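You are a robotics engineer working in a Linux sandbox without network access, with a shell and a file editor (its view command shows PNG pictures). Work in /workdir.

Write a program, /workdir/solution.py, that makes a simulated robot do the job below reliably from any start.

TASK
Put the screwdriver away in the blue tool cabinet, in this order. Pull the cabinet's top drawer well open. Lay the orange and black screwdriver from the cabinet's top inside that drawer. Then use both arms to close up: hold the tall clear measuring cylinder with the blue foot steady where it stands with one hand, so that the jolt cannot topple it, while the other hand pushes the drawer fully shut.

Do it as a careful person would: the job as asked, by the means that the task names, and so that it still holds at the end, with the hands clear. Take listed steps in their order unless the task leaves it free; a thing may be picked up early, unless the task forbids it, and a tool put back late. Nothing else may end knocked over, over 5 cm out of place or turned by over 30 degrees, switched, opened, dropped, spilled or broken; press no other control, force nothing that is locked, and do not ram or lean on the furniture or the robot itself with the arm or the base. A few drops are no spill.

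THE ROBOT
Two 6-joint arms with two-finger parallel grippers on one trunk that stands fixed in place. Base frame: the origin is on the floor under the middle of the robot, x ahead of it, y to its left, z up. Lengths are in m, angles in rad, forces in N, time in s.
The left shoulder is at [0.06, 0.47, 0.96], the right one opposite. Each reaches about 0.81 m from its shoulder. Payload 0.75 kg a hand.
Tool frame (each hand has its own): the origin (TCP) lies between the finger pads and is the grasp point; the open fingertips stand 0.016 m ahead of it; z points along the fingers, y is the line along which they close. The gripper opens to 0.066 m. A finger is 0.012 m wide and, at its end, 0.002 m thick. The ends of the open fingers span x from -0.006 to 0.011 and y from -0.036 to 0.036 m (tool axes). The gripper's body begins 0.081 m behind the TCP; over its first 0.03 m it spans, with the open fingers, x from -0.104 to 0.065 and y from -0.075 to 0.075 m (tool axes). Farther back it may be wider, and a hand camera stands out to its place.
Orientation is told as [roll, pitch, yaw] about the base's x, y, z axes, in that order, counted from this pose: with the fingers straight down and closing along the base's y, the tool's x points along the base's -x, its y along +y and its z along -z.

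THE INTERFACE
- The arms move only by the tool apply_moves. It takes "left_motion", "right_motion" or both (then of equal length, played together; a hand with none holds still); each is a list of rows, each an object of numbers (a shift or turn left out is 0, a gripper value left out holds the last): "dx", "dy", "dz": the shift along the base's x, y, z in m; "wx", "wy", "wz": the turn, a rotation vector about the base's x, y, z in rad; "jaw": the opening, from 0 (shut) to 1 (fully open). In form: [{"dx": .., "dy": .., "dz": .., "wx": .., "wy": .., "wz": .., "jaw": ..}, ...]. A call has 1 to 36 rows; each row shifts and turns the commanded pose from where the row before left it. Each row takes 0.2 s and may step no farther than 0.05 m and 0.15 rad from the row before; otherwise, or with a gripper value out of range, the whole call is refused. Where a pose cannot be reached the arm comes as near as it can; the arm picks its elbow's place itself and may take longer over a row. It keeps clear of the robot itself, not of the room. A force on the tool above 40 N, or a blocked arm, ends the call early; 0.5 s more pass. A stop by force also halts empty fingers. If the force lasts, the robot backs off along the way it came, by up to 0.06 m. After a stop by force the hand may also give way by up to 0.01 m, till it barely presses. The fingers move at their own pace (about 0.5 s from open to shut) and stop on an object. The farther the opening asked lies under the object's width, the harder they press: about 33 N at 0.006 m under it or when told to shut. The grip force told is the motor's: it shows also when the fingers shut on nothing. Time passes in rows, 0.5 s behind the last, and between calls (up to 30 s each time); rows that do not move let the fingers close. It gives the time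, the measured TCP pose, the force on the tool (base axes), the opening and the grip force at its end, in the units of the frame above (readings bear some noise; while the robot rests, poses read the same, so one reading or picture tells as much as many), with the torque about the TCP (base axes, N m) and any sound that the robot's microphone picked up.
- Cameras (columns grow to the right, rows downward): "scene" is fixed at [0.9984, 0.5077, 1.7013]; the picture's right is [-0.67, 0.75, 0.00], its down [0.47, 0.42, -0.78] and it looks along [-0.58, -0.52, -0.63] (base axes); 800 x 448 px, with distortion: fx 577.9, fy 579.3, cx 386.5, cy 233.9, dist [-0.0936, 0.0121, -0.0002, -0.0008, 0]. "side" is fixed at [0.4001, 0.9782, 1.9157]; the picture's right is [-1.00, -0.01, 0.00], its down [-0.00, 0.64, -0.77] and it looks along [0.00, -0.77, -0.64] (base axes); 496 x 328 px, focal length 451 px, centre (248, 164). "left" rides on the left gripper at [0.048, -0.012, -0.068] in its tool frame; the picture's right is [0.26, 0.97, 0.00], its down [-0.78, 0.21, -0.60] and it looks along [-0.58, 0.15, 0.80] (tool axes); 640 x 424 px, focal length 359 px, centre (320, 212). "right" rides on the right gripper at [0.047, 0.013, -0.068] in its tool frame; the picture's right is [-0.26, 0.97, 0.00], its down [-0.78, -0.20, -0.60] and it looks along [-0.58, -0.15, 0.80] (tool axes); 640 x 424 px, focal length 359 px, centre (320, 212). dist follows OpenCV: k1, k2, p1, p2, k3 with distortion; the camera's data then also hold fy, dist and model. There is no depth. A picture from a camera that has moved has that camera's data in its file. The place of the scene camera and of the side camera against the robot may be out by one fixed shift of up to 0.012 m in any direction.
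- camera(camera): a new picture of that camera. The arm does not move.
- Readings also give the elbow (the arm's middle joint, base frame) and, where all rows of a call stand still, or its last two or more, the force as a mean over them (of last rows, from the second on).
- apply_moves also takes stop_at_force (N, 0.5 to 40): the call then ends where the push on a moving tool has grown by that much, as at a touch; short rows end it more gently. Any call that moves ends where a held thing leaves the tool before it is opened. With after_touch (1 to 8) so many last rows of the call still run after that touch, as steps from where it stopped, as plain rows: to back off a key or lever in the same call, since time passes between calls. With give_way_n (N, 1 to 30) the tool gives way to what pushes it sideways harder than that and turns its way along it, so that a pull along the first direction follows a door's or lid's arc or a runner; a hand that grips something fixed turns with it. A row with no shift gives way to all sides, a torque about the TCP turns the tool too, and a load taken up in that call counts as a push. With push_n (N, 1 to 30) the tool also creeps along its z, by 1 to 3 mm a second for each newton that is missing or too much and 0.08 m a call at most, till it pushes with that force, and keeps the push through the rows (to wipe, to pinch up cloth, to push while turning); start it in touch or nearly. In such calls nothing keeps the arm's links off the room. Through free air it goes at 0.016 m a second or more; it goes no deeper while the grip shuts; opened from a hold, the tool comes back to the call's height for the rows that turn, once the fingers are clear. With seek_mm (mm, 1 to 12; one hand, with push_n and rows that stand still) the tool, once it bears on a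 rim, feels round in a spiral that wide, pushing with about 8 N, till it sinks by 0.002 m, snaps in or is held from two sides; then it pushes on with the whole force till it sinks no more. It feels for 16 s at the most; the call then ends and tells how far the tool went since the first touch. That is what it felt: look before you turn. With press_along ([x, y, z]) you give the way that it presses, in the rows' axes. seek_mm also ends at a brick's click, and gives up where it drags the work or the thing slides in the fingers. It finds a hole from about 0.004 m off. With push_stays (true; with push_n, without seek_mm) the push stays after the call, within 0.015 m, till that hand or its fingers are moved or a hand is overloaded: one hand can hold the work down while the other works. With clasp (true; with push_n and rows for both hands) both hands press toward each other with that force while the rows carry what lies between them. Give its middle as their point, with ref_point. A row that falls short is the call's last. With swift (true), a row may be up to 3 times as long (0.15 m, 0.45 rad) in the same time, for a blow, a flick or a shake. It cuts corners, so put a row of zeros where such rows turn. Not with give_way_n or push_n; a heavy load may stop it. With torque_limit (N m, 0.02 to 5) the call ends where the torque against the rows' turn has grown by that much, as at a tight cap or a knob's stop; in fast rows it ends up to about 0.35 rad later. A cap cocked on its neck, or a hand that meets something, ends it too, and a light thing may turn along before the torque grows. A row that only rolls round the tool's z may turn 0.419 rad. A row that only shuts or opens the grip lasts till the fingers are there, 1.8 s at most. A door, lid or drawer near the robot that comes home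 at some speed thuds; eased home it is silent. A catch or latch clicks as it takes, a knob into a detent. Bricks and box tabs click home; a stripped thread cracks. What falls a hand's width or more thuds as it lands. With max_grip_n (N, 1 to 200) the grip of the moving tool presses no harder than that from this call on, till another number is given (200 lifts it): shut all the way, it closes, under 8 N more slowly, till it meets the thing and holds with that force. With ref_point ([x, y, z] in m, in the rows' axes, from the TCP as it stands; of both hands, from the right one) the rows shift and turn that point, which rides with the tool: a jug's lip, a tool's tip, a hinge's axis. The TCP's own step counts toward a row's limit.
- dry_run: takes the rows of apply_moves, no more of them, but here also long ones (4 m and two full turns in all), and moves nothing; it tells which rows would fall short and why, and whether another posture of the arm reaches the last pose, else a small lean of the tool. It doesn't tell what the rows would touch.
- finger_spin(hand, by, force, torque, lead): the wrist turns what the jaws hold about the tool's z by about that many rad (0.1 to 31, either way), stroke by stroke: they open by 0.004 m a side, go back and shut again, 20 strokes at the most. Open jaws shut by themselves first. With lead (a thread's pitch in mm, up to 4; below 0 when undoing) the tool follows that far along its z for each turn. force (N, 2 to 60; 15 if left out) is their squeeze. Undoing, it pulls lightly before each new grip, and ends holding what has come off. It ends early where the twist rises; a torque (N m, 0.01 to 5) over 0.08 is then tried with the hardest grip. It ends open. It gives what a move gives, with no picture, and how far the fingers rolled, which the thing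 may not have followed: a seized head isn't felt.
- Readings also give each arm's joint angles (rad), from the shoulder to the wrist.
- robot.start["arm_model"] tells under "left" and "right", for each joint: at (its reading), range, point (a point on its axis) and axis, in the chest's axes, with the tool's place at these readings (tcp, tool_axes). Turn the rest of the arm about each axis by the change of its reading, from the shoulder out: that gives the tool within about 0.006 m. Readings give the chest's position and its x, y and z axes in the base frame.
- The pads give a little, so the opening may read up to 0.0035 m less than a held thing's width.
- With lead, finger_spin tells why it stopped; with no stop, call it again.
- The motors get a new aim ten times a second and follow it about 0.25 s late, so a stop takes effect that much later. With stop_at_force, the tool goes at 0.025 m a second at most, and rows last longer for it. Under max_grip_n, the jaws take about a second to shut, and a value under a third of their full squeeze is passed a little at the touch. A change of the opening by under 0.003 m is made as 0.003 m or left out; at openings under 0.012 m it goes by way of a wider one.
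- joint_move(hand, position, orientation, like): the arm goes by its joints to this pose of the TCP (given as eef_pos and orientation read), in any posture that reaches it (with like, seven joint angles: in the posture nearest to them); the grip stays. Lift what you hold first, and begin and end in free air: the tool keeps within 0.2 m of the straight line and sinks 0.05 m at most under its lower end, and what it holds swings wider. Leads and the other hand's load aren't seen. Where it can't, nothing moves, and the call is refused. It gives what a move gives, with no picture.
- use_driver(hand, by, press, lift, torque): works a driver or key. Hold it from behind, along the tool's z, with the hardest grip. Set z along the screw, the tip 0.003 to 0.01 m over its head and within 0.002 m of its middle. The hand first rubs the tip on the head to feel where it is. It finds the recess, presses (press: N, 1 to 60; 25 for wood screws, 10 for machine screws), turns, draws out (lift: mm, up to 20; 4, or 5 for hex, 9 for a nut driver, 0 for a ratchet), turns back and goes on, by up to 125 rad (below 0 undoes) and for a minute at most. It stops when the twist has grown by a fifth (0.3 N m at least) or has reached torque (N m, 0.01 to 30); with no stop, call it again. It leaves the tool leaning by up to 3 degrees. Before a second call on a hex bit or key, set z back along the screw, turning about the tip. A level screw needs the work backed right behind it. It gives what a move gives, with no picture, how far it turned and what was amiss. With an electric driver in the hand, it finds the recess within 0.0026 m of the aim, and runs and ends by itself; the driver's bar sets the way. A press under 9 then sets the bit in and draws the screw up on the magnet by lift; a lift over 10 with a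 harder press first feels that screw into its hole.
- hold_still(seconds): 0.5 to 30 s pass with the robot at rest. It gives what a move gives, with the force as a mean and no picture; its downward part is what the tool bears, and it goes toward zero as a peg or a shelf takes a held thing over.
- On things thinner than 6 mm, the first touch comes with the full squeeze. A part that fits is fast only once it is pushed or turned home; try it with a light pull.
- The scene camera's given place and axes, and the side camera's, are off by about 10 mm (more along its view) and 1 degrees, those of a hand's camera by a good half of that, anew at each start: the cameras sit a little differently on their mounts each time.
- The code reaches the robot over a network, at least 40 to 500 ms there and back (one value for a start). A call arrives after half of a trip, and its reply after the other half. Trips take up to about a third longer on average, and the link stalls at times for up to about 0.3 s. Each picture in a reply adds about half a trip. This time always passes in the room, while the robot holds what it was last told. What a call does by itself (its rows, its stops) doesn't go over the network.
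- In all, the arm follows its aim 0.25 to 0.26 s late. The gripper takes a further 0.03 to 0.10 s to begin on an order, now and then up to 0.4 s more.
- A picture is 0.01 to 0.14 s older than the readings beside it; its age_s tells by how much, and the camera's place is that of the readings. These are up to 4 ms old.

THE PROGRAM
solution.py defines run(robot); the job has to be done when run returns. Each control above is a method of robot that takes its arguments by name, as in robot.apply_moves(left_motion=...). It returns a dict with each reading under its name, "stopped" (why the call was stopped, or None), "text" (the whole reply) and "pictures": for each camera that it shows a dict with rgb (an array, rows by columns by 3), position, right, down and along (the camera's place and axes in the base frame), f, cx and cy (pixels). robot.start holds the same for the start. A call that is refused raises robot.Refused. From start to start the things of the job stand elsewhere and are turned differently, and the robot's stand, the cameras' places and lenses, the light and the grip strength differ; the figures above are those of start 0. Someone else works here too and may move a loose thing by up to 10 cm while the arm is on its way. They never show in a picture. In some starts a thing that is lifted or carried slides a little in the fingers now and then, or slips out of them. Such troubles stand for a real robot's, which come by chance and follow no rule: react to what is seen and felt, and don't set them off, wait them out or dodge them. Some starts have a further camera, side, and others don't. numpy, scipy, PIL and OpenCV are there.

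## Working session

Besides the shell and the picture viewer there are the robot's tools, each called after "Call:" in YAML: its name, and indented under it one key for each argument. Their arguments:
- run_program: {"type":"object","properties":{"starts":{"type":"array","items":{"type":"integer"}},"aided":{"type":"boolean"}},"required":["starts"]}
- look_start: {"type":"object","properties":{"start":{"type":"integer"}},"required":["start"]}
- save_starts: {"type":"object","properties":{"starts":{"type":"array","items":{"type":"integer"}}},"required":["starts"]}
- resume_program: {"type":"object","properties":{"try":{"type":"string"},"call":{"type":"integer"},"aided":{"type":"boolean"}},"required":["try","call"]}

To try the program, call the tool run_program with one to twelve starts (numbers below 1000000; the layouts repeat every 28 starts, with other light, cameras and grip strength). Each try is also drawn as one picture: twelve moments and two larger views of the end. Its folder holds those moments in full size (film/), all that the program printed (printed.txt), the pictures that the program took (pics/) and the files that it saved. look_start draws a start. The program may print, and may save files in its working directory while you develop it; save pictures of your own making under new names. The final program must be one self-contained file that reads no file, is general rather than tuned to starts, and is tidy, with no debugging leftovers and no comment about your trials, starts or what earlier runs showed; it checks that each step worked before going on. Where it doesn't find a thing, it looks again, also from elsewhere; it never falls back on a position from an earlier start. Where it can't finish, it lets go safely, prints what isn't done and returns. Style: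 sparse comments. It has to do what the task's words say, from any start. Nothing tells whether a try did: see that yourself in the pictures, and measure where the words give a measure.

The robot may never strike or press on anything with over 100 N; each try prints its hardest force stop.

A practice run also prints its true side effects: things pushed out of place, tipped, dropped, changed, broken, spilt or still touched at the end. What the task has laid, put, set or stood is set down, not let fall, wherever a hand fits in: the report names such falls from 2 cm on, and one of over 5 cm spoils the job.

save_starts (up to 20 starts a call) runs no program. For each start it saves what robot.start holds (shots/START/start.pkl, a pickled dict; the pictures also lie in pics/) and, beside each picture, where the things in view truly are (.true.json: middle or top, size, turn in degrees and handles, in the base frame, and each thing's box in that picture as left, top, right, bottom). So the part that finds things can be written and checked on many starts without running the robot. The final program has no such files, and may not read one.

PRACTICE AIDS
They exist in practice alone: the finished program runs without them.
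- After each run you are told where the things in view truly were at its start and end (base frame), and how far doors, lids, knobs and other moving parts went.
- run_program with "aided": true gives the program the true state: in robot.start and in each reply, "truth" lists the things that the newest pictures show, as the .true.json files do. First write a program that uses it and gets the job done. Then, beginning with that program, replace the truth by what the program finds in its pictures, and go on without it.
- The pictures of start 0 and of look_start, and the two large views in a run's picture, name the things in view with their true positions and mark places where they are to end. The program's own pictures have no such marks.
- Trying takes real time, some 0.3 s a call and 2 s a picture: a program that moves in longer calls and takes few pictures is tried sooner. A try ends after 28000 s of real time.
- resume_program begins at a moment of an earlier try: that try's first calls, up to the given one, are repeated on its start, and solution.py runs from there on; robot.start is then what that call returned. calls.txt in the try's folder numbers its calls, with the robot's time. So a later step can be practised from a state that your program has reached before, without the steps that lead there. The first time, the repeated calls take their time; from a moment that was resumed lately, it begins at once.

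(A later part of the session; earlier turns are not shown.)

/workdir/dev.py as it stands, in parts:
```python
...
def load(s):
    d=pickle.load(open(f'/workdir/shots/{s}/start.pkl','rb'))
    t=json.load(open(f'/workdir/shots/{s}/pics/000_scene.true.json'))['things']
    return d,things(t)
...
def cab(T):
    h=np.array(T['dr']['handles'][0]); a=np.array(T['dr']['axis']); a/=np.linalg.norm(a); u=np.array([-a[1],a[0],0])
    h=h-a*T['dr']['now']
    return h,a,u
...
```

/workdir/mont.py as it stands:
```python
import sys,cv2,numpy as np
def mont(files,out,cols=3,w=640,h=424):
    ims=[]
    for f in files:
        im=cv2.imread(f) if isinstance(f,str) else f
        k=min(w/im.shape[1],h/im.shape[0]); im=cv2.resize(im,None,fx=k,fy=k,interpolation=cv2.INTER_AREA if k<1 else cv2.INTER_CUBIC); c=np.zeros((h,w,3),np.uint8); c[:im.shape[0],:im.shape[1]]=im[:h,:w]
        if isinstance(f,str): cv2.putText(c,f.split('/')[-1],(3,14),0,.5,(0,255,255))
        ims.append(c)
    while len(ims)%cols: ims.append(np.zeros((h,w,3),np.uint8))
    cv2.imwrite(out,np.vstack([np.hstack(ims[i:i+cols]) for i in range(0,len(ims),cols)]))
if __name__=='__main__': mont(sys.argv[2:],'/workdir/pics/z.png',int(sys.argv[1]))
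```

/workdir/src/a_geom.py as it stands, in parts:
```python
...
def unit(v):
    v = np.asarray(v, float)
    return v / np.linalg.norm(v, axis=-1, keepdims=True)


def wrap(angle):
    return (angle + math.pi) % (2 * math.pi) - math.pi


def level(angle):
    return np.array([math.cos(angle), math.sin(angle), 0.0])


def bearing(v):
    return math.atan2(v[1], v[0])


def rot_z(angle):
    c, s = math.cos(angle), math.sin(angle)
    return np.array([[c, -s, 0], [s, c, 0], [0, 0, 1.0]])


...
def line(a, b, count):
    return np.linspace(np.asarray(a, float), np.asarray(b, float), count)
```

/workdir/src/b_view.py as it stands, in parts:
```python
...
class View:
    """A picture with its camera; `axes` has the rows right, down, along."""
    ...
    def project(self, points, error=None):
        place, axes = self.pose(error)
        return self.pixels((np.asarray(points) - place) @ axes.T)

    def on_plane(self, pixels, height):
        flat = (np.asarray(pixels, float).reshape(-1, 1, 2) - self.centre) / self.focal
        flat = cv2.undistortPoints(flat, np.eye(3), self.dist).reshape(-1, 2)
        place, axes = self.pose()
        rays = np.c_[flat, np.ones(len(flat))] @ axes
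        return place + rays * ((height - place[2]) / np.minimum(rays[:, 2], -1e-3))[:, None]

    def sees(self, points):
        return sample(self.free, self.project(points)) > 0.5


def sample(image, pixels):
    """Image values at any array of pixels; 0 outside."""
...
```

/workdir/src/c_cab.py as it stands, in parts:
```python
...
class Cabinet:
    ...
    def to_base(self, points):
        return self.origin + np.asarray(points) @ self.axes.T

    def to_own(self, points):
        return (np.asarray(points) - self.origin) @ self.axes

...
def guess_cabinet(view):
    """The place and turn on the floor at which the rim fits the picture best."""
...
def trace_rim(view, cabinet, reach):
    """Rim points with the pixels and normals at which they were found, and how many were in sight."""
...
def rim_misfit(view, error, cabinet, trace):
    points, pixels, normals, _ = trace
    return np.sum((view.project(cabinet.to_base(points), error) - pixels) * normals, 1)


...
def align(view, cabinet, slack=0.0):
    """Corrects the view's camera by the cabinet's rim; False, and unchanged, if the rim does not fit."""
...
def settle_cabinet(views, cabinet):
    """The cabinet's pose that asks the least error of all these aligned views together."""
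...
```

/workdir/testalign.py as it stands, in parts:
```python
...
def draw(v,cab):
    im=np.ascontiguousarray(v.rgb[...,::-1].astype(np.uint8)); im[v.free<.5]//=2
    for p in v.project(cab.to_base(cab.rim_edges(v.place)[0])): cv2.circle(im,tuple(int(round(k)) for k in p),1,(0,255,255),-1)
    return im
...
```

View /workdir/pics/z.png

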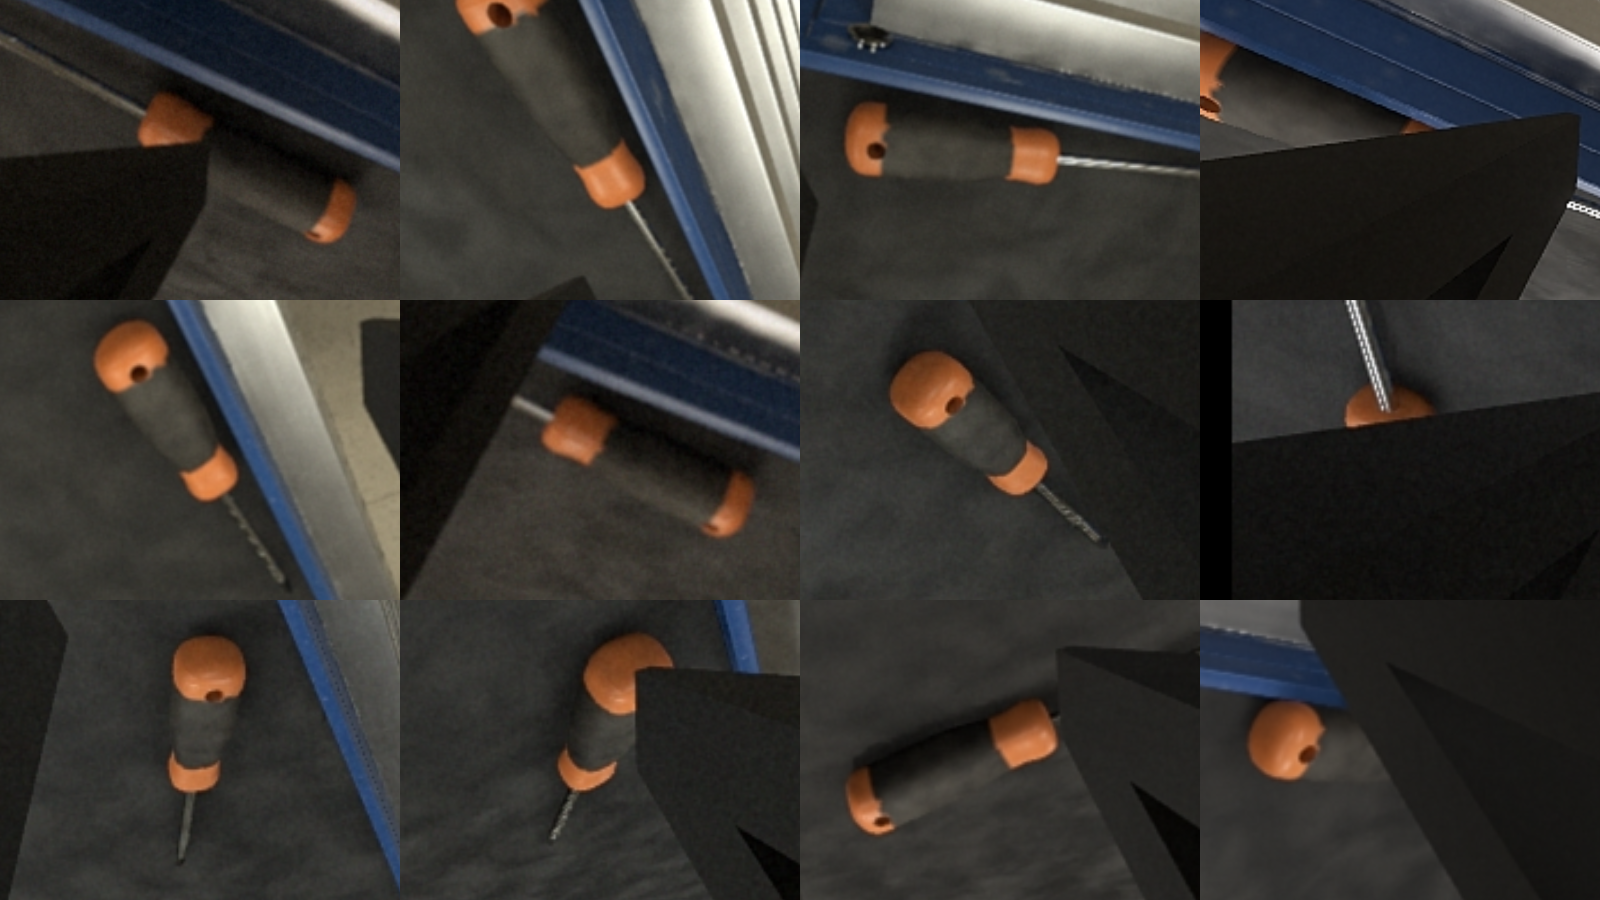

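```bash
cd /workdir; cat > src/d_find.py <<'EOF'


# ---------------------------------------------------------------- the loose things
# A pose on a level surface is (x, y, yaw). The screwdriver's starts in its handle and points to its tip.

AXIS_HEIGHT = 0.015
BUTT, TIP = -0.047, 0.157
CAP = ((BUTT, 0), (BUTT, 0.008), (-0.044, 0.013), (-0.038, 0.016), (-0.029, 0.0165))
COLLAR = ((0.033, 0.0125), (0.042, 0.013), (0.051, 0.013), (0.057, 0.009), (0.057, 0.003))
FOOT_RADIUS, FOOT_HEIGHT, TUBE_RADIUS, TUBE_HEIGHT = 0.043, 0.006, 0.021, 0.26


def facets(profiles, count=14):
    """Middles and normals, as long as their area, of the facets of shapes turned about x."""
    angles = np.arange(count) * 2 * math.pi / count
    spokes, along = np.c_[np.zeros(count), np.cos(angles), np.sin(angles)], np.array([1.0, 0, 0])
    middles, normals = [], []
    for profile in profiles:
        for (s0, r0), (s1, r1) in zip(profile, profile[1:]):
            middles.append(along * (s0 + s1) / 2 + spokes * (r0 + r1) / 2)
            normals.append((spokes * (s1 - s0) - along * (r1 - r0)) * math.pi * (r0 + r1) / count)
    return np.vstack(middles), np.vstack(normals)


ORANGE_FACETS = facets((CAP, COLLAR))


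def posed(poses, points, height):
    """Points of a thing in the base frame, for each of many poses."""
    c, s = np.cos(poses[:, 2:]), np.sin(poses[:, 2:])
    x, y, z = np.transpose(points)
    return np.stack([poses[:, :1] + c * x - s * y, poses[:, 1:2] + s * x + c * y, height + z + 0 * c], -1)


def blob_middles(view, mask, height):
    _, _, stats, middles = cv2.connectedComponentsWithStats((mask & (view.free > 0.5)).astype(np.uint8))
    middles = middles[1:][stats[1:, cv2.CC_STAT_AREA] >= 6]
    return view.on_plane(middles, height) if len(middles) else np.zeros((0, 3))


def climb(score, pose, step):
    """The best pose near the given one, and its score."""
    moves = np.stack(np.meshgrid(*[(0, -1, 1)] * 3), -1).reshape(-1, 3) * [1, 1, 20]
    for _ in range(60):
        scores = score(pose + step * moves)
        best = np.argmax(scores)
        pose = pose + step * moves[best]
        step *= 1 if best else 0.5
        if step < 2e-4:
            break
    return pose, scores[best]


def driver_score(view, height):
    """Scores poses by how well the orange ends and the bright shaft match this view; about 1 at best."""
    orange = cv2.GaussianBlur(np.clip((view.orange - 0.17) / 0.06, -1, 1), (0, 0), 1.0) * view.free
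    eye, (middles, normals) = view.pose()[0], ORANGE_FACETS
    shaft = line((0.065, 0, 0), (0.135, 0, 0), 12)

    def score(poses):
        points = posed(poses, middles, height)
        facing = np.sum(posed(poses * [0, 0, 1], normals, 0) * unit(eye - points), -1).clip(0)
        ends = np.sum(facing * sample(orange, view.project(points)), 1) / 1.25e-3
        spots = [view.project(posed(poses, shaft + [0, side, 0], height)) for side in (0, -0.009, 0.009)]
        on, left, right = (sample(view.light, s) for s in spots)
        seen = np.prod([sample(view.free, s) for s in spots], 0)
        return ends + 0.5 * np.mean(seen * (on - np.maximum(left, right)).clip(0, 0.4), 1) / 0.4
    return score


def find_driver(views, surface, within):
    """The screwdriver's pose on a surface, in the region told by `within`, and how well it matches."""
    height, starts = surface + AXIS_HEIGHT, []
    for view in views:
        middles = blob_middles(view, view.orange > 0.2, height)
        for middle in middles[within(middles)][:8]:
            starts += [(*(middle - s * level(yaw))[:2], yaw) for s in (-0.039, 0.045) for yaw in np.arange(72) * 5 * DEG]
    if not starts:
        return None, 0.0
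    scores = [driver_score(view, height) for view in views]

    def total(poses):
        return sum(score(poses).clip(-0.2) for score in scores)

    starts = np.array(starts)
    starts, fits = starts[np.argsort(-total(starts))], []
    for _ in range(4):
        fits.append(climb(total, starts[0], 0.004))
        starts = starts[abs(wrap(starts[:, 2] - starts[0, 2])) > 25 * DEG]
    pose = max(fits, key=lambda fit: fit[1])[0]
    return pose, max(score(pose[None])[0] for score in scores)


def foot_score(view):
    """Scores poses by the rise of blue across the outline of the cylinder's six-sided foot; 1 at best."""
    blue = cv2.GaussianBlur(view.blue, (0, 0), 1.0)
    corners = [level(k * 60 * DEG) for k in range(7)]
    outline = np.vstack([line(a, b, 9)[:-1] for a, b in zip(corners, corners[1:])])
    rings = np.vstack([outline * (FOOT_RADIUS + d) for d in (-0.008, -0.002, 0.002, 0.008)])

    def score(poses):
        spots = view.project(posed(poses, rings, TOP + FOOT_HEIGHT / 2))
        far_in, near_in, near_out, far_out = np.split(sample(blue, spots), 4, axis=1)
        seen = np.prod(np.split(sample(view.free, spots), 4, axis=1), 0)
        return np.mean(seen * (np.tanh((far_in - far_out) / 0.15) + np.tanh((near_in - near_out) / 0.15)), 1) / 2
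    return score


def find_cylinder(views, cabinet):
    """The pose of the cylinder's foot on the cabinet's top, and how well it matches."""
    scores = [foot_score(view) for view in views]
    grid = np.stack(np.meshgrid(np.arange(BACK + 0.05, FACE - 0.045, 0.01), np.arange(-0.29, 0.295, 0.01), [TOP]), -1)
    grid = cabinet.to_base(grid.reshape(-1, 3))
    grid = grid[np.any([sample(view.blue, view.project(grid + [0.02, 0, 0])) > 0.08 for view in views], 0)]
    if not len(grid):
        return None, 0.0

    def total(poses):
        return sum(score(poses) for score in scores)

    starts = np.vstack([grid * [1, 1, 0] + [0, 0, yaw * DEG] for yaw in (0, 20, 40)])
    pose = max((climb(total, start, 0.004) for start in starts[np.argsort(-total(starts))[:3]]), key=lambda fit: fit[1])[0]
    return pose, max(score(pose[None])[0] for score in scores)
EOF
cat > testfind.py <<'EOF'
import pickle,sys,time
exec(''.join(open(f'src/{f}.py').read() for f in('a_geom','b_view','c_cab','d_find')))
from mont import mont
H=pickle.load(open('handviews.pkl','rb'))
def mk(h):
    v=View(h[2]); v.__dict__.update(h[3]); v.free=h[4].astype(np.float32); return v
def ontop(cab):
    def f(p):
        q=cab.to_own(p); return (q[:,0]<FACE+.01)&(q[:,0]>BACK)&(abs(q[:,1])<HALF_WIDTH)
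    return f
if __name__=='__main__':
  for i,h in enumerate(H):
    v=mk(h); T=h[6]; cab=Cabinet(*h[5]); p=np.array(T['sd']['handles'][0]); yaw=T['sd']['yaw']*DEG; c=np.array(T['cy']['centre']); c[2]=TOP
    t0=time.time(); pose,s=find_driver([v],TOP,ontop(cab)); t1=time.time(); cy,sc=find_cylinder([v],cab); t2=time.time()
    vis=v.sees(p+np.outer([-.039,.045,.1],level(yaw))).astype(int)
    e='-' if pose is None else f'{((pose[:2]-p[:2])@rot_z(yaw)[:2,:2]*1000).round(1)} {wrap(pose[2]-yaw)/DEG:6.1f}'
    hd=rot_z(bearing(c-v.place))[:2,:2]
    ec='-' if cy is None else f'{((cy[:2]-c[:2])@hd*1000).round(1)} {wrap(6*(cy[2]-T["cy"]["yaw"]*DEG))/6/DEG:6.1f}'
    print(f'{i:3d} {h[0][9:]:8s} {h[1]:5s} d {np.linalg.norm(v.place-p):.2f} {vis} s {s:.2f} {e:24s} | d {np.linalg.norm(v.place-c):.2f} {int(v.sees(c))} s {sc:.2f} {ec:24s} {t1-t0:.2f} {t2-t1:.2f}')
EOF
python3 testfind.py
```

```text
  0 start1   right d 0.38 [1 1 1] s 7423200.57 [ 0.4 -1.6]   -0.1       | d 0.49 0 s 1811127296.00 [-1.2  2.8]  -29.9       0.05 0.02
  1 start1   right d 0.32 [0 1 1] s 8280962.72 [-3.3 -1.6]    1.0       | d 0.47 0 s 1069199936.00 [-0.  -2.1]  -29.2       0.05 0.02
  2 start1   right d 0.34 [1 1 1] s 8290860.38 [ 2.3 -2.7]    2.1       | d 0.49 1 s 3127933696.00 [-0.4  0.8]  -29.0       0.04 0.02
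  3 start1   right d 0.26 [0 1 1] s 5449335.58 [-17.3  -9.6]    3.3     | d 0.38 1 s 3466471424.00 [ 0.7 -0.2]  -29.3       0.04 0.03
  4 start1   right d 0.23 [0 0 0] s 0.00 -                        | d 0.34 0 s 0.00 -                        0.00 0.00
  5 start1   right d 0.41 [0 0 0] s 0.00 -                        | d 0.45 0 s 0.00 -                        0.00 0.00
  6 start1   left  d 0.69 [0 0 0] s 0.00 -                        | d 0.88 0 s 0.00 -                        0.00 0.00
  7 start1   left  d 0.56 [0 0 0] s 0.00 -                        | d 0.74 0 s 0.00 -                        0.00 0.00
  8 start1   left  d 0.49 [0 0 0] s 0.00 -                        | d 0.65 0 s 0.00 -                        0.00 0.00
  9 start1   left  d 0.64 [1 1 1] s 7534714.98 [-0.7 58.3] -129.0       | d 0.83 1 s 1582869888.00 [-18.4  -2.1]  -17.3     0.09 0.02
 10 start14  right d 0.63 [1 1 1] s 8290810.04 [1.8 1.9]    2.6         | d 0.53 0 s 1014995776.00 [0.6 4.9]  -20.2         0.07 0.02
 11 start14  right d 0.57 [0 0 0] s 0.00 -                        | d 0.50 0 s 1681718784.00 [0.2 4.2]  -28.7         0.00 0.02
 12 start14  right d 0.58 [1 1 1] s 8290790.27 [ 0.5 -0.8]    0.3       | d 0.53 1 s 3036676096.00 [0.3 2.4]  -29.9         0.05 0.02
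 13 start14  right d 0.54 [1 1 1] s 8290805.11 [1.7 3. ]    2.3         | d 0.42 1 s 2354662656.00 [-2.3 -0.2]  -27.9       0.05 0.02
 14 start14  right d 0.51 [1 1 1] s 8290811.06 [2.5 3.3]    2.6         | d 0.38 1 s 3290935296.00 [-1.1  0.3]   28.7       0.07 0.02
 15 start14  right d 0.63 [0 0 0] s 0.00 -                        | d 0.50 0 s 931506176.00 [-3.  -3.3]  -16.8       0.00 0.02
 16 start14  left  d 0.84 [1 1 1] s 8290784.37 [ 5.3 -0.7]   -2.1       | d 0.90 0 s 0.00 -                        0.05 0.00
 17 start14  left  d 0.68 [1 1 0] s 6189791.74 [-102.7   29.3] -172.5   | d 0.75 0 s 0.00 -                        0.06 0.00
 18 start14  left  d 0.59 [0 0 0] s 0.00 -                        | d 0.67 0 s 0.00 -                        0.00 0.00
 19 start14  left  d 0.77 [1 1 1] s 8290751.57 [ 0.3 -5.7]   -2.6       | d 0.84 1 s 1543793280.00 [-12.2   4.4]   14.4     0.06 0.02
 20 start2   right d 0.56 [1 1 1] s 6466640.17 [-17.1   1.8]    2.4     | d 0.43 1 s 3067550720.00 [0.3 0.3]   29.8         0.06 0.02
 21 start2   right d 0.47 [1 1 1] s 8290840.15 [-0.5  0.4]    3.0       | d 0.40 1 s 2366711040.00 [0.4 3.3]   28.8         0.06 0.02
 22 start2   right d 0.46 [1 0 0] s 4515309.67 [-93.  -64.7]   54.3     | d 0.41 1 s 3230285824.00 [0.3 1.5]  -29.0         0.05 0.02
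 23 start2   right d 0.46 [1 0 1] s 7649068.39 [-19.5  87. ] -104.0     | d 0.31 1 s 3363664640.00 [0.1 0.5]   29.5         0.09 0.02
 24 start2   right d 0.44 [0 0 0] s 3477054.64 [-68.6 -83.6] -114.9     | d 0.27 0 s 317150688.00 [155.2  39.6]    6.9     0.04 0.02
 25 start2   left  d 0.67 [1 1 1] s 2508370.34 [-108.8   56.1]  -51.2   | d 0.78 0 s 0.00 -                        0.05 0.00
 26 start2   left  d 0.51 [0 0 0] s 0.00 -                        | d 0.65 0 s 0.00 -                        0.00 0.00
 27 start2   left  d 0.41 [0 0 1] s 8290689.68 [ 9.7 -1.9]   -0.2       | d 0.57 0 s 0.00 -                        0.05 0.00
 28 start2   left  d 0.59 [1 1 1] s 8290736.45 [ 5.1 -5.6]   -1.3       | d 0.73 1 s 1281974784.00 [-17.6   8.4]   -6.7     0.04 0.02
 29 start26  right d 0.55 [1 1 1] s 8290849.52 [-1.   1.8]    4.9       | d 0.52 1 s 3495738624.00 [-1.7 -0.7]   29.8       0.05 0.02
 30 start26  right d 0.46 [0 1 1] s 8290796.45 [-1.7 -0.4]    2.9       | d 0.46 1 s 1993628032.00 [ 2.3 -2.8]   27.9       0.04 0.02
 31 start26  right d 0.46 [1 1 0] s 3870088.41 [-23.5  67.4] -105.4     | d 0.48 1 s 3143524608.00 [-0.8 -0.2]  -29.8       0.06 0.03
 32 start26  right d 0.45 [1 1 0] s 5120226.36 [-40.8  65.4]  -88.7     | d 0.41 1 s 3472914432.00 [-1.7 -1.9]  -29.9       0.06 0.02
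 33 start26  right d 0.43 [1 0 0] s 4326285.16 [-40.4  51.5]  -86.3     | d 0.37 0 s 1935872512.00 [ 5.8 -0.8]   27.2       0.05 0.02
 34 start26  right d 0.59 [0 0 0] s 0.00 -                        | d 0.52 0 s 0.00 -                        0.00 0.00
 35 start26  left  d 0.72 [0 0 0] s 0.00 -                        | d 0.81 0 s 0.00 -                        0.00 0.00
 36 start26  left  d 0.55 [0 0 0] s 0.00 -                        | d 0.66 0 s 0.00 -                        0.00 0.00
 37 start26  left  d 0.45 [0 0 0] s 4933760.56 [43.1  8.9]   -4.1       | d 0.57 0 s 0.00 -                        0.05 0.00
 38 start26  left  d 0.64 [1 1 1] s 8290738.65 [ 9.9 -0. ]   -1.0       | d 0.75 1 s 1773983104.00 [-12.3   2.8]  -23.5     0.05 0.02
 39 start3   right d 0.55 [1 1 1] s 8229328.82 [-3.5 -8. ]    3.4       | d 0.57 1 s 3310288896.00 [-1.  -0.5]   29.6       0.04 0.02
 40 start3   right d 0.44 [1 1 1] s 8290578.93 [-92.3  10.1]  174.3     | d 0.53 1 s 1485631488.00 [-4.1 -6.2]  -27.3       0.04 0.02
 41 start3   right d 0.44 [1 0 0] s 8290565.60 [-75.2  16.9]  177.4     | d 0.55 1 s 3087279872.00 [-1.5  0.8]   29.3       0.05 0.02
 42 start3   right d 0.46 [0 0 0] s 759445.22 [-11.  -45.8]  -48.9     | d 0.47 1 s 2282540032.00 [-3.   0.3]   22.9       0.04 0.02
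 43 start3   right d 0.44 [0 0 0] s 0.00 -                        | d 0.44 0 s 1670651520.00 [ 7.  -5.1]   29.9       0.00 0.02
 44 start3   right d 0.61 [0 0 0] s 0.00 -                        | d 0.55 0 s 0.00 -                        0.00 0.00
 45 start3   left  d 0.63 [0 1 1] s 8290731.11 [-2.6  1.7]    4.6       | d 0.88 0 s 0.00 -                        0.05 0.00
 46 start3   left  d 0.47 [0 1 1] s 8290721.98 [-0.3  1.4]    4.1       | d 0.73 0 s 0.00 -                        0.04 0.00
 47 start3   left  d 0.37 [1 0 0] s 4145397.40 [3.3 5.1]    4.4         | d 0.65 0 s 0.00 -                        0.04 0.00
 48 start3   left  d 0.55 [1 1 1] s 8290735.42 [-2.  -8.6]   12.3       | d 0.82 1 s 1976169472.00 [-17.7  -0.7]   25.0     0.06 0.02
 49 start40  right d 0.53 [1 1 1] s 8290861.62 [0.6 2. ]    2.9         | d 0.44 1 s 3553433600.00 [ 0.2 -0.5]   29.9       0.04 0.02
 50 start40  right d 0.45 [0 1 1] s 8237877.88 [5.1 3.2]    1.1         | d 0.39 1 s 3468047104.00 [1.8 1.2]  -29.5         0.04 0.02
 51 start40  right d 0.45 [1 1 0] s 2745018.78 [-88.3  -0.9]   -2.1     | d 0.41 1 s 3341374208.00 [1. 1.]   29.6           0.04 0.02
 52 start40  right d 0.43 [1 1 0] s 4243592.27 [-38.2  56.8]  -95.3     | d 0.31 1 s 3822682112.00 [ 1.  -1.5]  -29.6       0.05 0.02
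 53 start40  right d 0.41 [0 0 0] s 4062637.09 [-48.8  47.9]  -85.6     | d 0.28 0 s 0.00 -                        0.04 0.00
 54 start40  left  d 0.71 [1 1 1] s 8290780.50 [3.9 1.4]   -0.9         | d 0.77 0 s 0.00 -                        0.05 0.00
 55 start40  left  d 0.55 [0 0 0] s 0.00 -                        | d 0.63 0 s 0.00 -                        0.00 0.00
 56 start40  left  d 0.46 [0 0 0] s 0.00 -                        | d 0.56 0 s 0.00 -                        0.00 0.00
 57 start40  left  d 0.64 [1 1 1] s 8290754.52 [ 4.8 -2.9]   -0.6       | d 0.71 1 s 1534273152.00 [-12.3   4.7]  -22.7     0.04 0.02
 58 start43  right d 0.51 [1 1 1] s 6732906.24 [ 0.8 -1.5]   -1.3       | d 0.51 1 s 3462710016.00 [-1.3 -0.7]   30.0       0.04 0.02
 59 start43  right d 0.41 [1 1 1] s 7591499.82 [-2.5 -0.7]   -0.7       | d 0.45 1 s 1920514688.00 [ 0.4 -2.1]   28.6       0.05 0.02
 60 start43  right d 0.41 [1 1 1] s 8290574.98 [-38.4  47. ] -152.9     | d 0.47 1 s 3184857088.00 [ 0.2 -0.4]   29.7       0.06 0.02
 61 start43  right d 0.42 [0 1 1] s 6252615.89 [ 3. -6.]   -0.1         | d 0.40 1 s 3420942336.00 [-2.3 -1.4]  -29.8       0.04 0.02
 62 start43  right d 0.40 [0 0 0] s 0.00 -                        | d 0.37 0 s 1285250816.00 [ 3.5 -2.8]   30.0       0.00 0.02
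 63 start43  right d 0.58 [0 0 0] s 0.00 -                        | d 0.51 0 s 0.00 -                        0.00 0.00
 64 start43  left  d 0.64 [0 0 0] s 0.00 -                        | d 0.80 0 s 0.00 [ -8.1 -21.2]  -28.0     0.00 0.01
 65 start43  left  d 0.47 [0 0 0] s 0.00 -                        | d 0.65 0 s 0.00 -                        0.00 0.00
 66 start43  left  d 0.38 [0 0 0] s 0.00 -                        | d 0.56 0 s 0.00 -                        0.00 0.00
 67 start43  left  d 0.55 [1 1 1] s 8290837.94 [0.9 6.3]    9.4         | d 0.74 1 s 1921384448.00 [-18.6   1.7]   30.0     0.05 0.02
 68 start9   right d 0.65 [0 0 0] s 0.00 -                        | d 0.50 1 s 3583609600.00 [ 0.4 -2. ]  -29.8       0.00 0.02
 69 start9   right d 0.53 [1 1 1] s 8266668.42 [ 2.2 -0.1]    0.0       | d 0.42 1 s 2702410496.00 [ 1.8 -0.1]  -28.1       0.05 0.02
 70 start9   right d 0.50 [0 1 1] s 8216120.57 [-0.1  1. ]    0.0       | d 0.42 1 s 2595582208.00 [ 2.  -1.8]   29.8       0.04 0.02
 71 start9   right d 0.56 [0 1 1] s 8290783.77 [7.1 3.5]   -0.6         | d 0.40 1 s 3514698752.00 [-1.3 -2.4]  -29.9       0.04 0.02
 72 start9   right d 0.55 [0 0 0] s 0.00 -                        | d 0.37 0 s 0.00 -                        0.00 0.00
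 73 start9   left  d 0.57 [1 1 1] s 8265605.07 [  4.1 -49.2] -173.2     | d 0.67 0 s 0.00 -                        0.05 0.00
 74 start9   left  d 0.40 [1 1 0] s 8269937.27 [ 18.2 -48. ] -174.0     | d 0.52 0 s 0.00 -                        0.05 0.00
 75 start9   left  d 0.29 [1 0 1] s 8290489.81 [ 33.6 -41.7] -171.5     | d 0.42 0 s 798904256.00 [-9.7 -2.6]   27.9       0.05 0.02
 76 start9   left  d 0.46 [1 1 1] s 6318709.69 [-8.9  8.4]  -10.2       | d 0.59 1 s 2090483840.00 [-1.3  3.6]  -25.6       0.05 0.02
 77 start0   right d 0.47 [1 1 1] s 8290880.68 [-0.1 -2.9]    0.3       | d 0.53 1 s 3620623360.00 [ 0.5 -1.7]   29.7       0.05 0.02
 78 start0   left  d 0.63 [0 1 1] s 8290773.43 [-1.7 10.1]    1.7       | d 0.72 1 s 2645849088.00 [-6.2 -0.9]  -27.4       0.04 0.02
 79 start10  right d 0.54 [1 1 1] s 8290841.20 [-1.4 -1.5]    1.6       | d 0.43 1 s 3549825024.00 [ 2.6 -0.3]  -29.2       0.04 0.02
 80 start10  left  d 0.72 [1 1 1] s 8290798.97 [2.7 2.9]    2.6         | d 0.76 0 s 0.00 -                        0.07 0.00
 81 start11  right d 0.51 [1 1 1] s 8290863.02 [1.6 1.2]   -2.7         | d 0.51 1 s 3427027200.00 [0.7 1.3]  -29.1         0.06 0.02
 82 start11  left  d 0.68 [1 1 0] s 3016455.26 [  9.1 -79.4]   62.6     | d 0.87 0 s 180587184.00 [-1.5 10.7]  -16.6       0.06 0.02
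 83 start12  right d 0.49 [1 1 1] s 8290864.79 [0.4 2.6]    2.6         | d 0.40 1 s 2926253312.00 [ 1.4 -1.4]  -29.9       0.05 0.02
 84 start12  left  d 0.68 [1 1 1] s 8290723.57 [ 4.6 -1.2]   -0.3       | d 0.73 0 s 0.00 -                        0.05 0.00
 85 start13  right d 0.46 [1 1 1] s 8290871.70 [3.3 2.1]   -6.1         | d 0.53 1 s 3326555392.00 [-0.6 -0.5]   29.8       0.05 0.02
 86 start13  left  d 0.64 [0 0 0] s 0.00 -                        | d 0.86 0 s 0.00 -                        0.00 0.00
 87 start15  right d 0.49 [1 1 1] s 7378594.50 [-4.9 -2.3]   -1.3       | d 0.49 1 s 3480043264.00 [-1.5 -0.4]   29.7       0.05 0.02
 88 start15  left  d 0.60 [0 1 1] s 6496261.01 [0.9 1.6]   -2.6         | d 0.76 0 s 798714624.00 [9.  2.1]   29.4         0.04 0.02
 89 start16  right d 0.66 [0 0 0] s 0.00 -                        | d 0.44 1 s 3653726208.00 [-1.1 -1.1]  -29.2       0.00 0.02
 90 start16  left  d 0.47 [1 1 1] s 8290857.80 [1.1 1.1]   -3.3         | d 0.67 0 s 875268928.00 [0.5 6. ]  -23.7         0.05 0.02
 91 start4   right d 0.55 [0 1 1] s 8290797.49 [2.6 0.8]   -0.4         | d 0.58 1 s 3397647360.00 [-1.2 -0.3]  -28.8       0.03 0.02
 92 start4   left  d 0.62 [1 0 0] s 4209085.83 [-30.8 -66.3]   92.3     | d 0.81 1 s 1293419392.00 [2.1 7.5]   16.6         0.05 0.02
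 93 start5   right d 0.49 [1 1 1] s 8290846.21 [2.5 2.5]   -1.1         | d 0.50 1 s 3634219008.00 [ 0.6 -1.3]  -29.7       0.05 0.02
 94 start5   left  d 0.63 [1 0 0] s 8290573.59 [-77.2 -40.1]  171.2     | d 0.78 0 s 0.00 -                        0.07 0.00
 95 start6   right d 0.53 [1 1 1] s 8290802.74 [-0.4  3. ]    0.7       | d 0.47 1 s 3456113408.00 [0.8 0.5]   29.9         0.04 0.02
 96 start6   left  d 0.71 [1 1 0] s 4624647.85 [-17.7 -68.4]  115.7     | d 0.85 0 s 0.00 -                        0.05 0.00
 97 start7   right d 0.50 [1 0 0] s 2176220.49 [92.8  1.2] -173.8       | d 0.46 1 s 3701684992.00 [ 0.2 -1.4]   29.5       0.05 0.02
 98 start7   left  d 0.59 [0 1 1] s 8290769.45 [0.9 5.5]    2.2         | d 0.70 0 s 0.00 -                        0.04 0.00
 99 start8   right d 0.52 [1 1 1] s 8290802.70 [4.  1.6]    0.4         | d 0.46 1 s 3719188480.00 [-0.4  0.3]   29.6       0.04 0.02
100 start8   left  d 0.53 [1 0 1] s 6260115.93 [ 0.1 -1.9]   -4.0       | d 0.74 0 s 0.00 -                        0.04 0.00
```

```bash
cd /workdir; cat > testfind.py <<'EOF'
import pickle,sys,time
exec(''.join(open(f'src/{f}.py').read() for f in('a_geom','b_view','c_cab','d_find')))
from mont import mont
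H=pickle.load(open('handviews.pkl','rb'))
def mk(h):
    v=View(h[2]); v.__dict__.update(h[3]); v.free=h[4].astype(np.float32)/255; return v
def ontop(cab):
    def f(p):
        q=cab.to_own(p); return (q[:,0]<FACE+.01)&(q[:,0]>BACK)&(abs(q[:,1])<HALF_WIDTH)
    return f
if __name__=='__main__':
  S=[];C=[]
  for i,h in enumerate(H):
    v=mk(h); T=h[6]; cab=Cabinet(*h[5]); p=np.array(T['sd']['handles'][0]); yaw=T['sd']['yaw']*DEG; c=np.array(T['cy']['centre']); c[2]=TOP
    pose,s=find_driver([v],TOP,ontop(cab)); cy,sc=find_cylinder([v],cab)
    if pose is not None: S.append((s,i,*((pose[:2]-p[:2])@rot_z(yaw)[:2,:2]*1000),wrap(pose[2]-yaw)/DEG))
    if cy is not None: C.append((sc,i,*((cy[:2]-c[:2])@rot_z(bearing(c-v.place))[:2,:2]*1000),np.linalg.norm(v.place-c)*100))
  for X in (S,C):
    print(' | '.join(f'{x[0]:.2f} #{x[1]} {x[2]:.0f} {x[3]:.0f} {x[4]:.0f}' for x in sorted(X)));print()
EOF
python3 testfind.py
```

```text
0.12 #37 40 11 -5 | 0.13 #53 3 -7 9 | 0.16 #24 -19 30 -114 | 0.17 #22 -2 -7 -12 | 0.19 #42 -25 27 77 | 0.27 #23 0 -1 -5 | 0.32 #94 4 -3 -18 | 0.33 #33 2 -12 -3 | 0.34 #25 51 44 -93 | 0.38 #17 78 31 -127 | 0.41 #92 1 4 -4 | 0.42 #96 -2 -2 -3 | 0.46 #47 3 6 4 | 0.51 #27 10 -2 -0 | 0.54 #3 -1 -7 3 | 0.58 #9 -0 0 8 | 0.61 #51 -1 1 4 | 0.62 #46 -1 9 1 | 0.62 #31 -2 1 4 | 0.62 #52 -1 0 10 | 0.64 #84 5 -1 -0 | 0.65 #82 2 -3 -3 | 0.66 #41 8 -12 165 | 0.66 #97 1 -2 1 | 0.67 #45 -2 0 6 | 0.67 #88 -4 -7 2 | 0.69 #48 -2 -9 12 | 0.69 #28 5 -6 -1 | 0.70 #38 10 -0 -1 | 0.72 #32 -3 -1 7 | 0.74 #61 -4 -4 -1 | 0.74 #74 0 -3 -8 | 0.75 #19 2 -6 -3 | 0.76 #57 6 -3 -1 | 0.77 #60 2 -1 -1 | 0.82 #98 1 7 1 | 0.82 #100 1 -1 -5 | 0.84 #78 -2 10 2 | 0.86 #54 4 1 -1 | 0.88 #71 7 3 -1 | 0.88 #16 5 -1 -2 | 0.89 #76 -2 8 -10 | 0.90 #12 1 -1 0 | 0.93 #30 -2 -1 4 | 0.93 #91 3 1 -0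 | 0.93 #50 -1 2 2 | 0.94 #80 3 3 3 | 0.95 #1 -4 -1 1 | 0.95 #70 5 1 -0 | 0.95 #99 4 2 0 | 0.95 #95 -0 3 1 | 0.96 #13 2 3 2 | 0.96 #69 0 2 -1 | 0.96 #75 1 -2 -5 | 0.98 #20 0 2 4 | 0.98 #10 2 2 3 | 0.98 #14 3 3 3 | 1.09 #67 1 6 10 | 1.09 #73 1 -4 -5 | 1.10 #21 -0 0 3 | 1.10 #58 -0 -2 -1 | 1.10 #79 -1 -2 2 | 1.12 #93 2 3 -1 | 1.13 #87 -1 -3 -1 | 1.13 #29 -1 2 5 | 1.14 #59 1 -1 -0 | 1.17 #90 1 1 -3 | 1.17 #39 -0 -3 1 | 1.18 #2 2 -3 2 | 1.18 #49 1 2 3 | 1.19 #81 2 1 -3 | 1.19 #83 1 3 2 | 1.22 #85 3 2 -6 | 1.23 #0 1 -3 0 | 1.24 #40 -5 -2 2 | 1.26 #77 -0 -3 0

0.00 #64 -8 -21 80 | 0.04 #82 -2 11 87 | 0.08 #24 155 40 27 | 0.19 #88 9 2 76 | 0.19 #75 -10 -3 42 | 0.21 #90 0 6 67 | 0.22 #15 -3 -3 50 | 0.24 #10 1 5 53 | 0.25 #1 -0 -2 47 | 0.30 #28 -18 8 73 | 0.30 #62 3 -3 37 | 0.31 #92 2 8 81 | 0.35 #40 -4 -6 53 | 0.36 #57 -12 5 71 | 0.37 #19 -12 4 84 | 0.37 #9 -18 -2 83 | 0.40 #43 7 -5 44 | 0.40 #11 0 4 50 | 0.42 #38 -12 3 75 | 0.43 #0 -1 3 49 | 0.45 #59 0 -2 45 | 0.45 #67 -19 2 74 | 0.46 #33 6 -1 37 | 0.47 #48 -18 -1 82 | 0.47 #30 2 -3 46 | 0.49 #76 -1 4 59 | 0.54 #42 -3 0 47 | 0.56 #13 -2 -0 42 | 0.56 #21 0 3 40 | 0.61 #70 2 -2 42 | 0.63 #78 -6 -1 72 | 0.64 #69 2 -0 42 | 0.69 #83 1 -1 40 | 0.72 #12 0 2 53 | 0.73 #20 0 0 43 | 0.73 #41 -1 1 55 | 0.74 #2 -0 1 49 | 0.74 #31 -1 -0 48 | 0.75 #60 0 -0 47 | 0.76 #22 0 1 41 | 0.78 #14 -1 0 38 | 0.78 #39 -1 -1 57 | 0.79 #85 -1 -1 53 | 0.79 #51 1 1 41 | 0.80 #23 0 1 31 | 0.80 #91 -1 -0 58 | 0.81 #61 -2 -1 40 | 0.81 #81 1 1 51 | 0.82 #95 1 0 47 | 0.82 #58 -1 -1 51 | 0.82 #3 1 -0 38 | 0.82 #50 2 1 39 | 0.82 #32 -2 -2 41 | 0.82 #87 -2 -0 49 | 0.83 #29 -2 -1 52 | 0.83 #71 -1 -2 40 | 0.84 #79 3 -0 43 | 0.84 #49 0 -1 44 | 0.85 #68 0 -2 50 | 0.86 #77 0 -2 53 | 0.86 #93 1 -1 50 | 0.86 #89 -1 -1 44 | 0.88 #97 0 -1 46 | 0.88 #99 -0 0 46 | 0.90 #52 1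 -1 31
```

```bash
cd /workdir; cat > slope.py <<'EOF'
exec(open('testfind.py').read().split("if __name__")[0])
good=[12,30,91,50,80,1,70,99,95,13,69,75,20,10,14,67,73,21,58,79,93,87,29,59,90,39,2,49,81,83,85,0,40,77]
V=[mk(H[i]) for i in good]
p0=posed
for AXIS_HEIGHT in (.013,.015,.017):
 for sl in (-.06,-.03,0,.03,.06):
  def posed(poses,points,height):
    pts=np.array(points,float).copy()
    if height: pts[:,2]-=sl*pts[:,0]
    return p0(poses,pts,height)
  E=[]
  for i,v in zip(good,V):
    T=H[i][6]; p=np.array(T['sd']['handles'][0]); yaw=T['sd']['yaw']*DEG
    pose,s=climb(driver_score(v,TOP+AXIS_HEIGHT),np.r_[p[:2],yaw],.004)
    E.append((s,*((pose[:2]-p[:2])@rot_z(yaw)[:2,:2]*1000),wrap(pose[2]-yaw)/DEG))
  E=np.array(E); print(AXIS_HEIGHT,sl,E.mean(0).round(2),E.std(0).round(2))
EOF
python3 slope.py
cat > testfixed.py <<'EOF'
import pickle,sys,time
exec(''.join(open(f'src/{f}.py').read() for f in('a_geom','b_view','c_cab','d_find')))
import dev
from mont import mont
from testalign import draw
bad=[]
for s in range(40):
    d,T=dev.load(s); h,a,u=dev.cab(T); out=f'{s:2d}'
    for c in('scene','side'):
        v=View(d['pictures'][c]); t0=time.time(); cab=guess_cabinet(v); t1=time.time()
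        ok=align(v,cab,0.04); 
        if ok: cab=settle_cabinet([v],cab)
        tr=trace_rim(v,cab,3); n=np.sum(abs(rim_misfit(v,v.error,cab,tr))<1.5)
        e=(cab.origin[:2]-h[:2])*1000; ey=wrap(cab.yaw-bearing(a))/DEG
        out+=f' | {c} {int(ok)} {n:3d}/{int(tr[3]):3d} {e[0]:5.0f} {e[1]:5.0f} {ey:6.1f}'
        if not ok or np.hypot(*e)>70: bad.append(draw(v,cab))
    print(out,round(t1-t0,2))
if bad: mont(bad[:16],'pics/z.png',4,480,290)
EOF
python3 testfixed.py
```

```text
0.013 -0.06 [1.01 1.04 0.2  1.67] [0.11 2.38 2.94 6.03]
0.013 -0.03 [ 1.05  0.32 -0.19  1.19] [0.11 1.89 2.6  4.49]
0.013 0 [ 1.08  0.05 -0.6   0.7 ] [0.12 1.96 2.38 2.87]
0.013 0.03 [ 1.09 -0.26 -0.65  0.11] [0.12 2.19 2.48 1.56]
0.013 0.06 [ 1.09 -0.84 -0.81 -0.4 ] [0.12 2.55 2.63 1.03]
0.015 -0.06 [1.   1.8  0.9  1.76] [0.11 3.08 3.49 6.14]
0.015 -0.03 [1.04 0.93 0.66 1.21] [0.1  2.56 2.8  4.55]
0.015 0 [1.07 0.6  0.38 0.63] [0.11 2.05 2.4  2.97]
0.015 0.03 [1.08 0.25 0.35 0.04] [0.12 1.72 2.36 1.53]
0.015 0.06 [ 1.08 -0.07 -0.05 -0.37] [0.12 1.64 2.42 1.01]
0.017 -0.06 [0.99 2.26 1.8  1.79] [0.11 4.46 4.58 6.33]
0.017 -0.03 [1.03 1.44 1.51 1.26] [0.1  4.04 3.91 4.81]
0.017 0 [1.05 1.14 1.24 0.71] [0.1  3.55 3.85 3.05]
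0.017 0.03 [1.07 0.79 1.07 0.14] [0.12 3.   3.7  1.67]
0.017 0.06 [ 1.07  0.49  0.8  -0.33] [0.12 2.52 3.38 1.04]
 0 | scene 1 101/115    17    14   -0.1 | side 1 173/181     9    -6   -0.5 1.93
 1 | scene 1 132/142    -9    -2   -0.4 | side 1 170/186     0     7   -0.1 1.9
 2 | scene 1 119/135    18    11   -0.2 | side 1 154/200     8     4   -0.4 2.1
 3 | scene 1 169/181   -12     1    0.2 | side 1 183/200   -20    16    0.1 2.03
 4 | scene 1 199/200     2   -11   -0.9 | side 1 147/149     6    -1    0.7 1.98
 5 | scene 1 136/151    -3     3    0.0 | side 1 196/200   -13     2    0.0 1.92
 6 | scene 1 186/200    -0    10    0.1 | side 1 130/142    -5    -5    0.1 1.97
 7 | scene 1 191/196    -4   -12    0.3 | side 1 148/185    -6     5   -0.1 1.99
 8 | scene 1 136/147    -9    20   -0.2 | side 1 174/200    -5    -4   -0.5 1.77
 9 | scene 1 187/200   -21     7   -0.2 | side 1 105/108    18    11    0.6 1.94
10 | scene 1 214/220    -3    21   -0.5 | side 1 193/200   -19    -0   -0.3 1.85
11 | scene 1 172/177   -11    23   -0.1 | side 1 212/214    -5     8    0.0 1.94
12 | scene 1 181/200   -13     2   -0.5 | side 1 182/200   -10    -1    0.3 2.04
13 | scene 1 122/131    14   -21    2.1 | side 1 211/220    -4     2    0.0 2.05
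14 | scene 1 196/200     2     5   -0.3 | side 1 176/185    16     3    0.7 2.02
15 | scene 1 109/123     8     7    1.0 | side 1 215/220    16    -6   -0.8 1.95
16 | scene 1 132/200    66  -281   90.8 | side 0  29/188  -341    54   95.0 1.98
17 | scene 1 192/200     0    24   -0.1 | side 1 185/220    -2    18   -0.3 1.99
18 | scene 1 193/200   -17     1   -0.3 | side 1 130/220   -33  -161   90.1 1.97
19 | scene 1 195/200     4    10   -0.1 | side 1 194/200     6   -12    0.4 2.0
20 | scene 1 212/220    11   -10    0.3 | side 1 119/126     7     4   -0.3 2.07
21 | scene 1 220/220     3    -7    0.3 | side 1 192/200     3    -9    0.0 2.25
22 | scene 1 146/151     0    17   -0.2 | side 1 190/200    -9    -6    0.2 2.05
23 | scene 1 185/200   -13     8   -0.5 | side 1 184/200   -18    11    0.8 1.91
24 | scene 1 146/153   -36    -2   -0.6 | side 1 195/200   -16    15    0.2 2.03
25 | scene 1 182/200    -1     1    0.0 | side 1 128/135    15    14    0.7 2.03
26 | scene 1 191/200    14    -7    0.5 | side 1 114/116    10    -1    0.4 1.94
27 | scene 1 195/200   -22    -1   -0.5 | side 1 205/220   -21     4    0.3 1.86
28 | scene 1 206/220   -10    -6   -0.1 | side 1 111/120   -17    -2   -0.1 1.85
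29 | scene 1 137/154   -17     8   -0.2 | side 1 187/200   -13     8    0.3 2.05
30 | scene 1 126/139    -0    -5    0.2 | side 1 192/200    -1     4    0.6 1.96
31 | scene 1 196/200     7    -5    0.5 | side 1 181/220    -3    11    0.2 1.91
32 | scene 1 196/200    -6   -14    0.1 | side 1 130/136    -8   -14    0.2 1.94
33 | scene 1 200/220    13    21    1.2 | side 1 163/166    -6     3    0.3 2.03
34 | scene 1 185/200   -12     1   -0.5 | side 1 132/220   -71  -159   90.1 2.03
35 | scene 1 201/220    -3     1    0.2 | side 1 134/141    -6    -1    0.3 2.19
36 | scene 1 194/200   -11     8   -0.4 | side 1 177/200   -26     2    0.8 1.91
37 | scene 1 185/220    16    35    1.4 | side 0  40/158  -338   129   87.0 1.98
38 | scene 1 124/131    12    31   -0.5 | side 1 134/142   -11     9   -0.5 2.26
39 | scene 1 196/200     2    10   -0.4 | side 1 188/200    -3     3   -0.0 2.33
```

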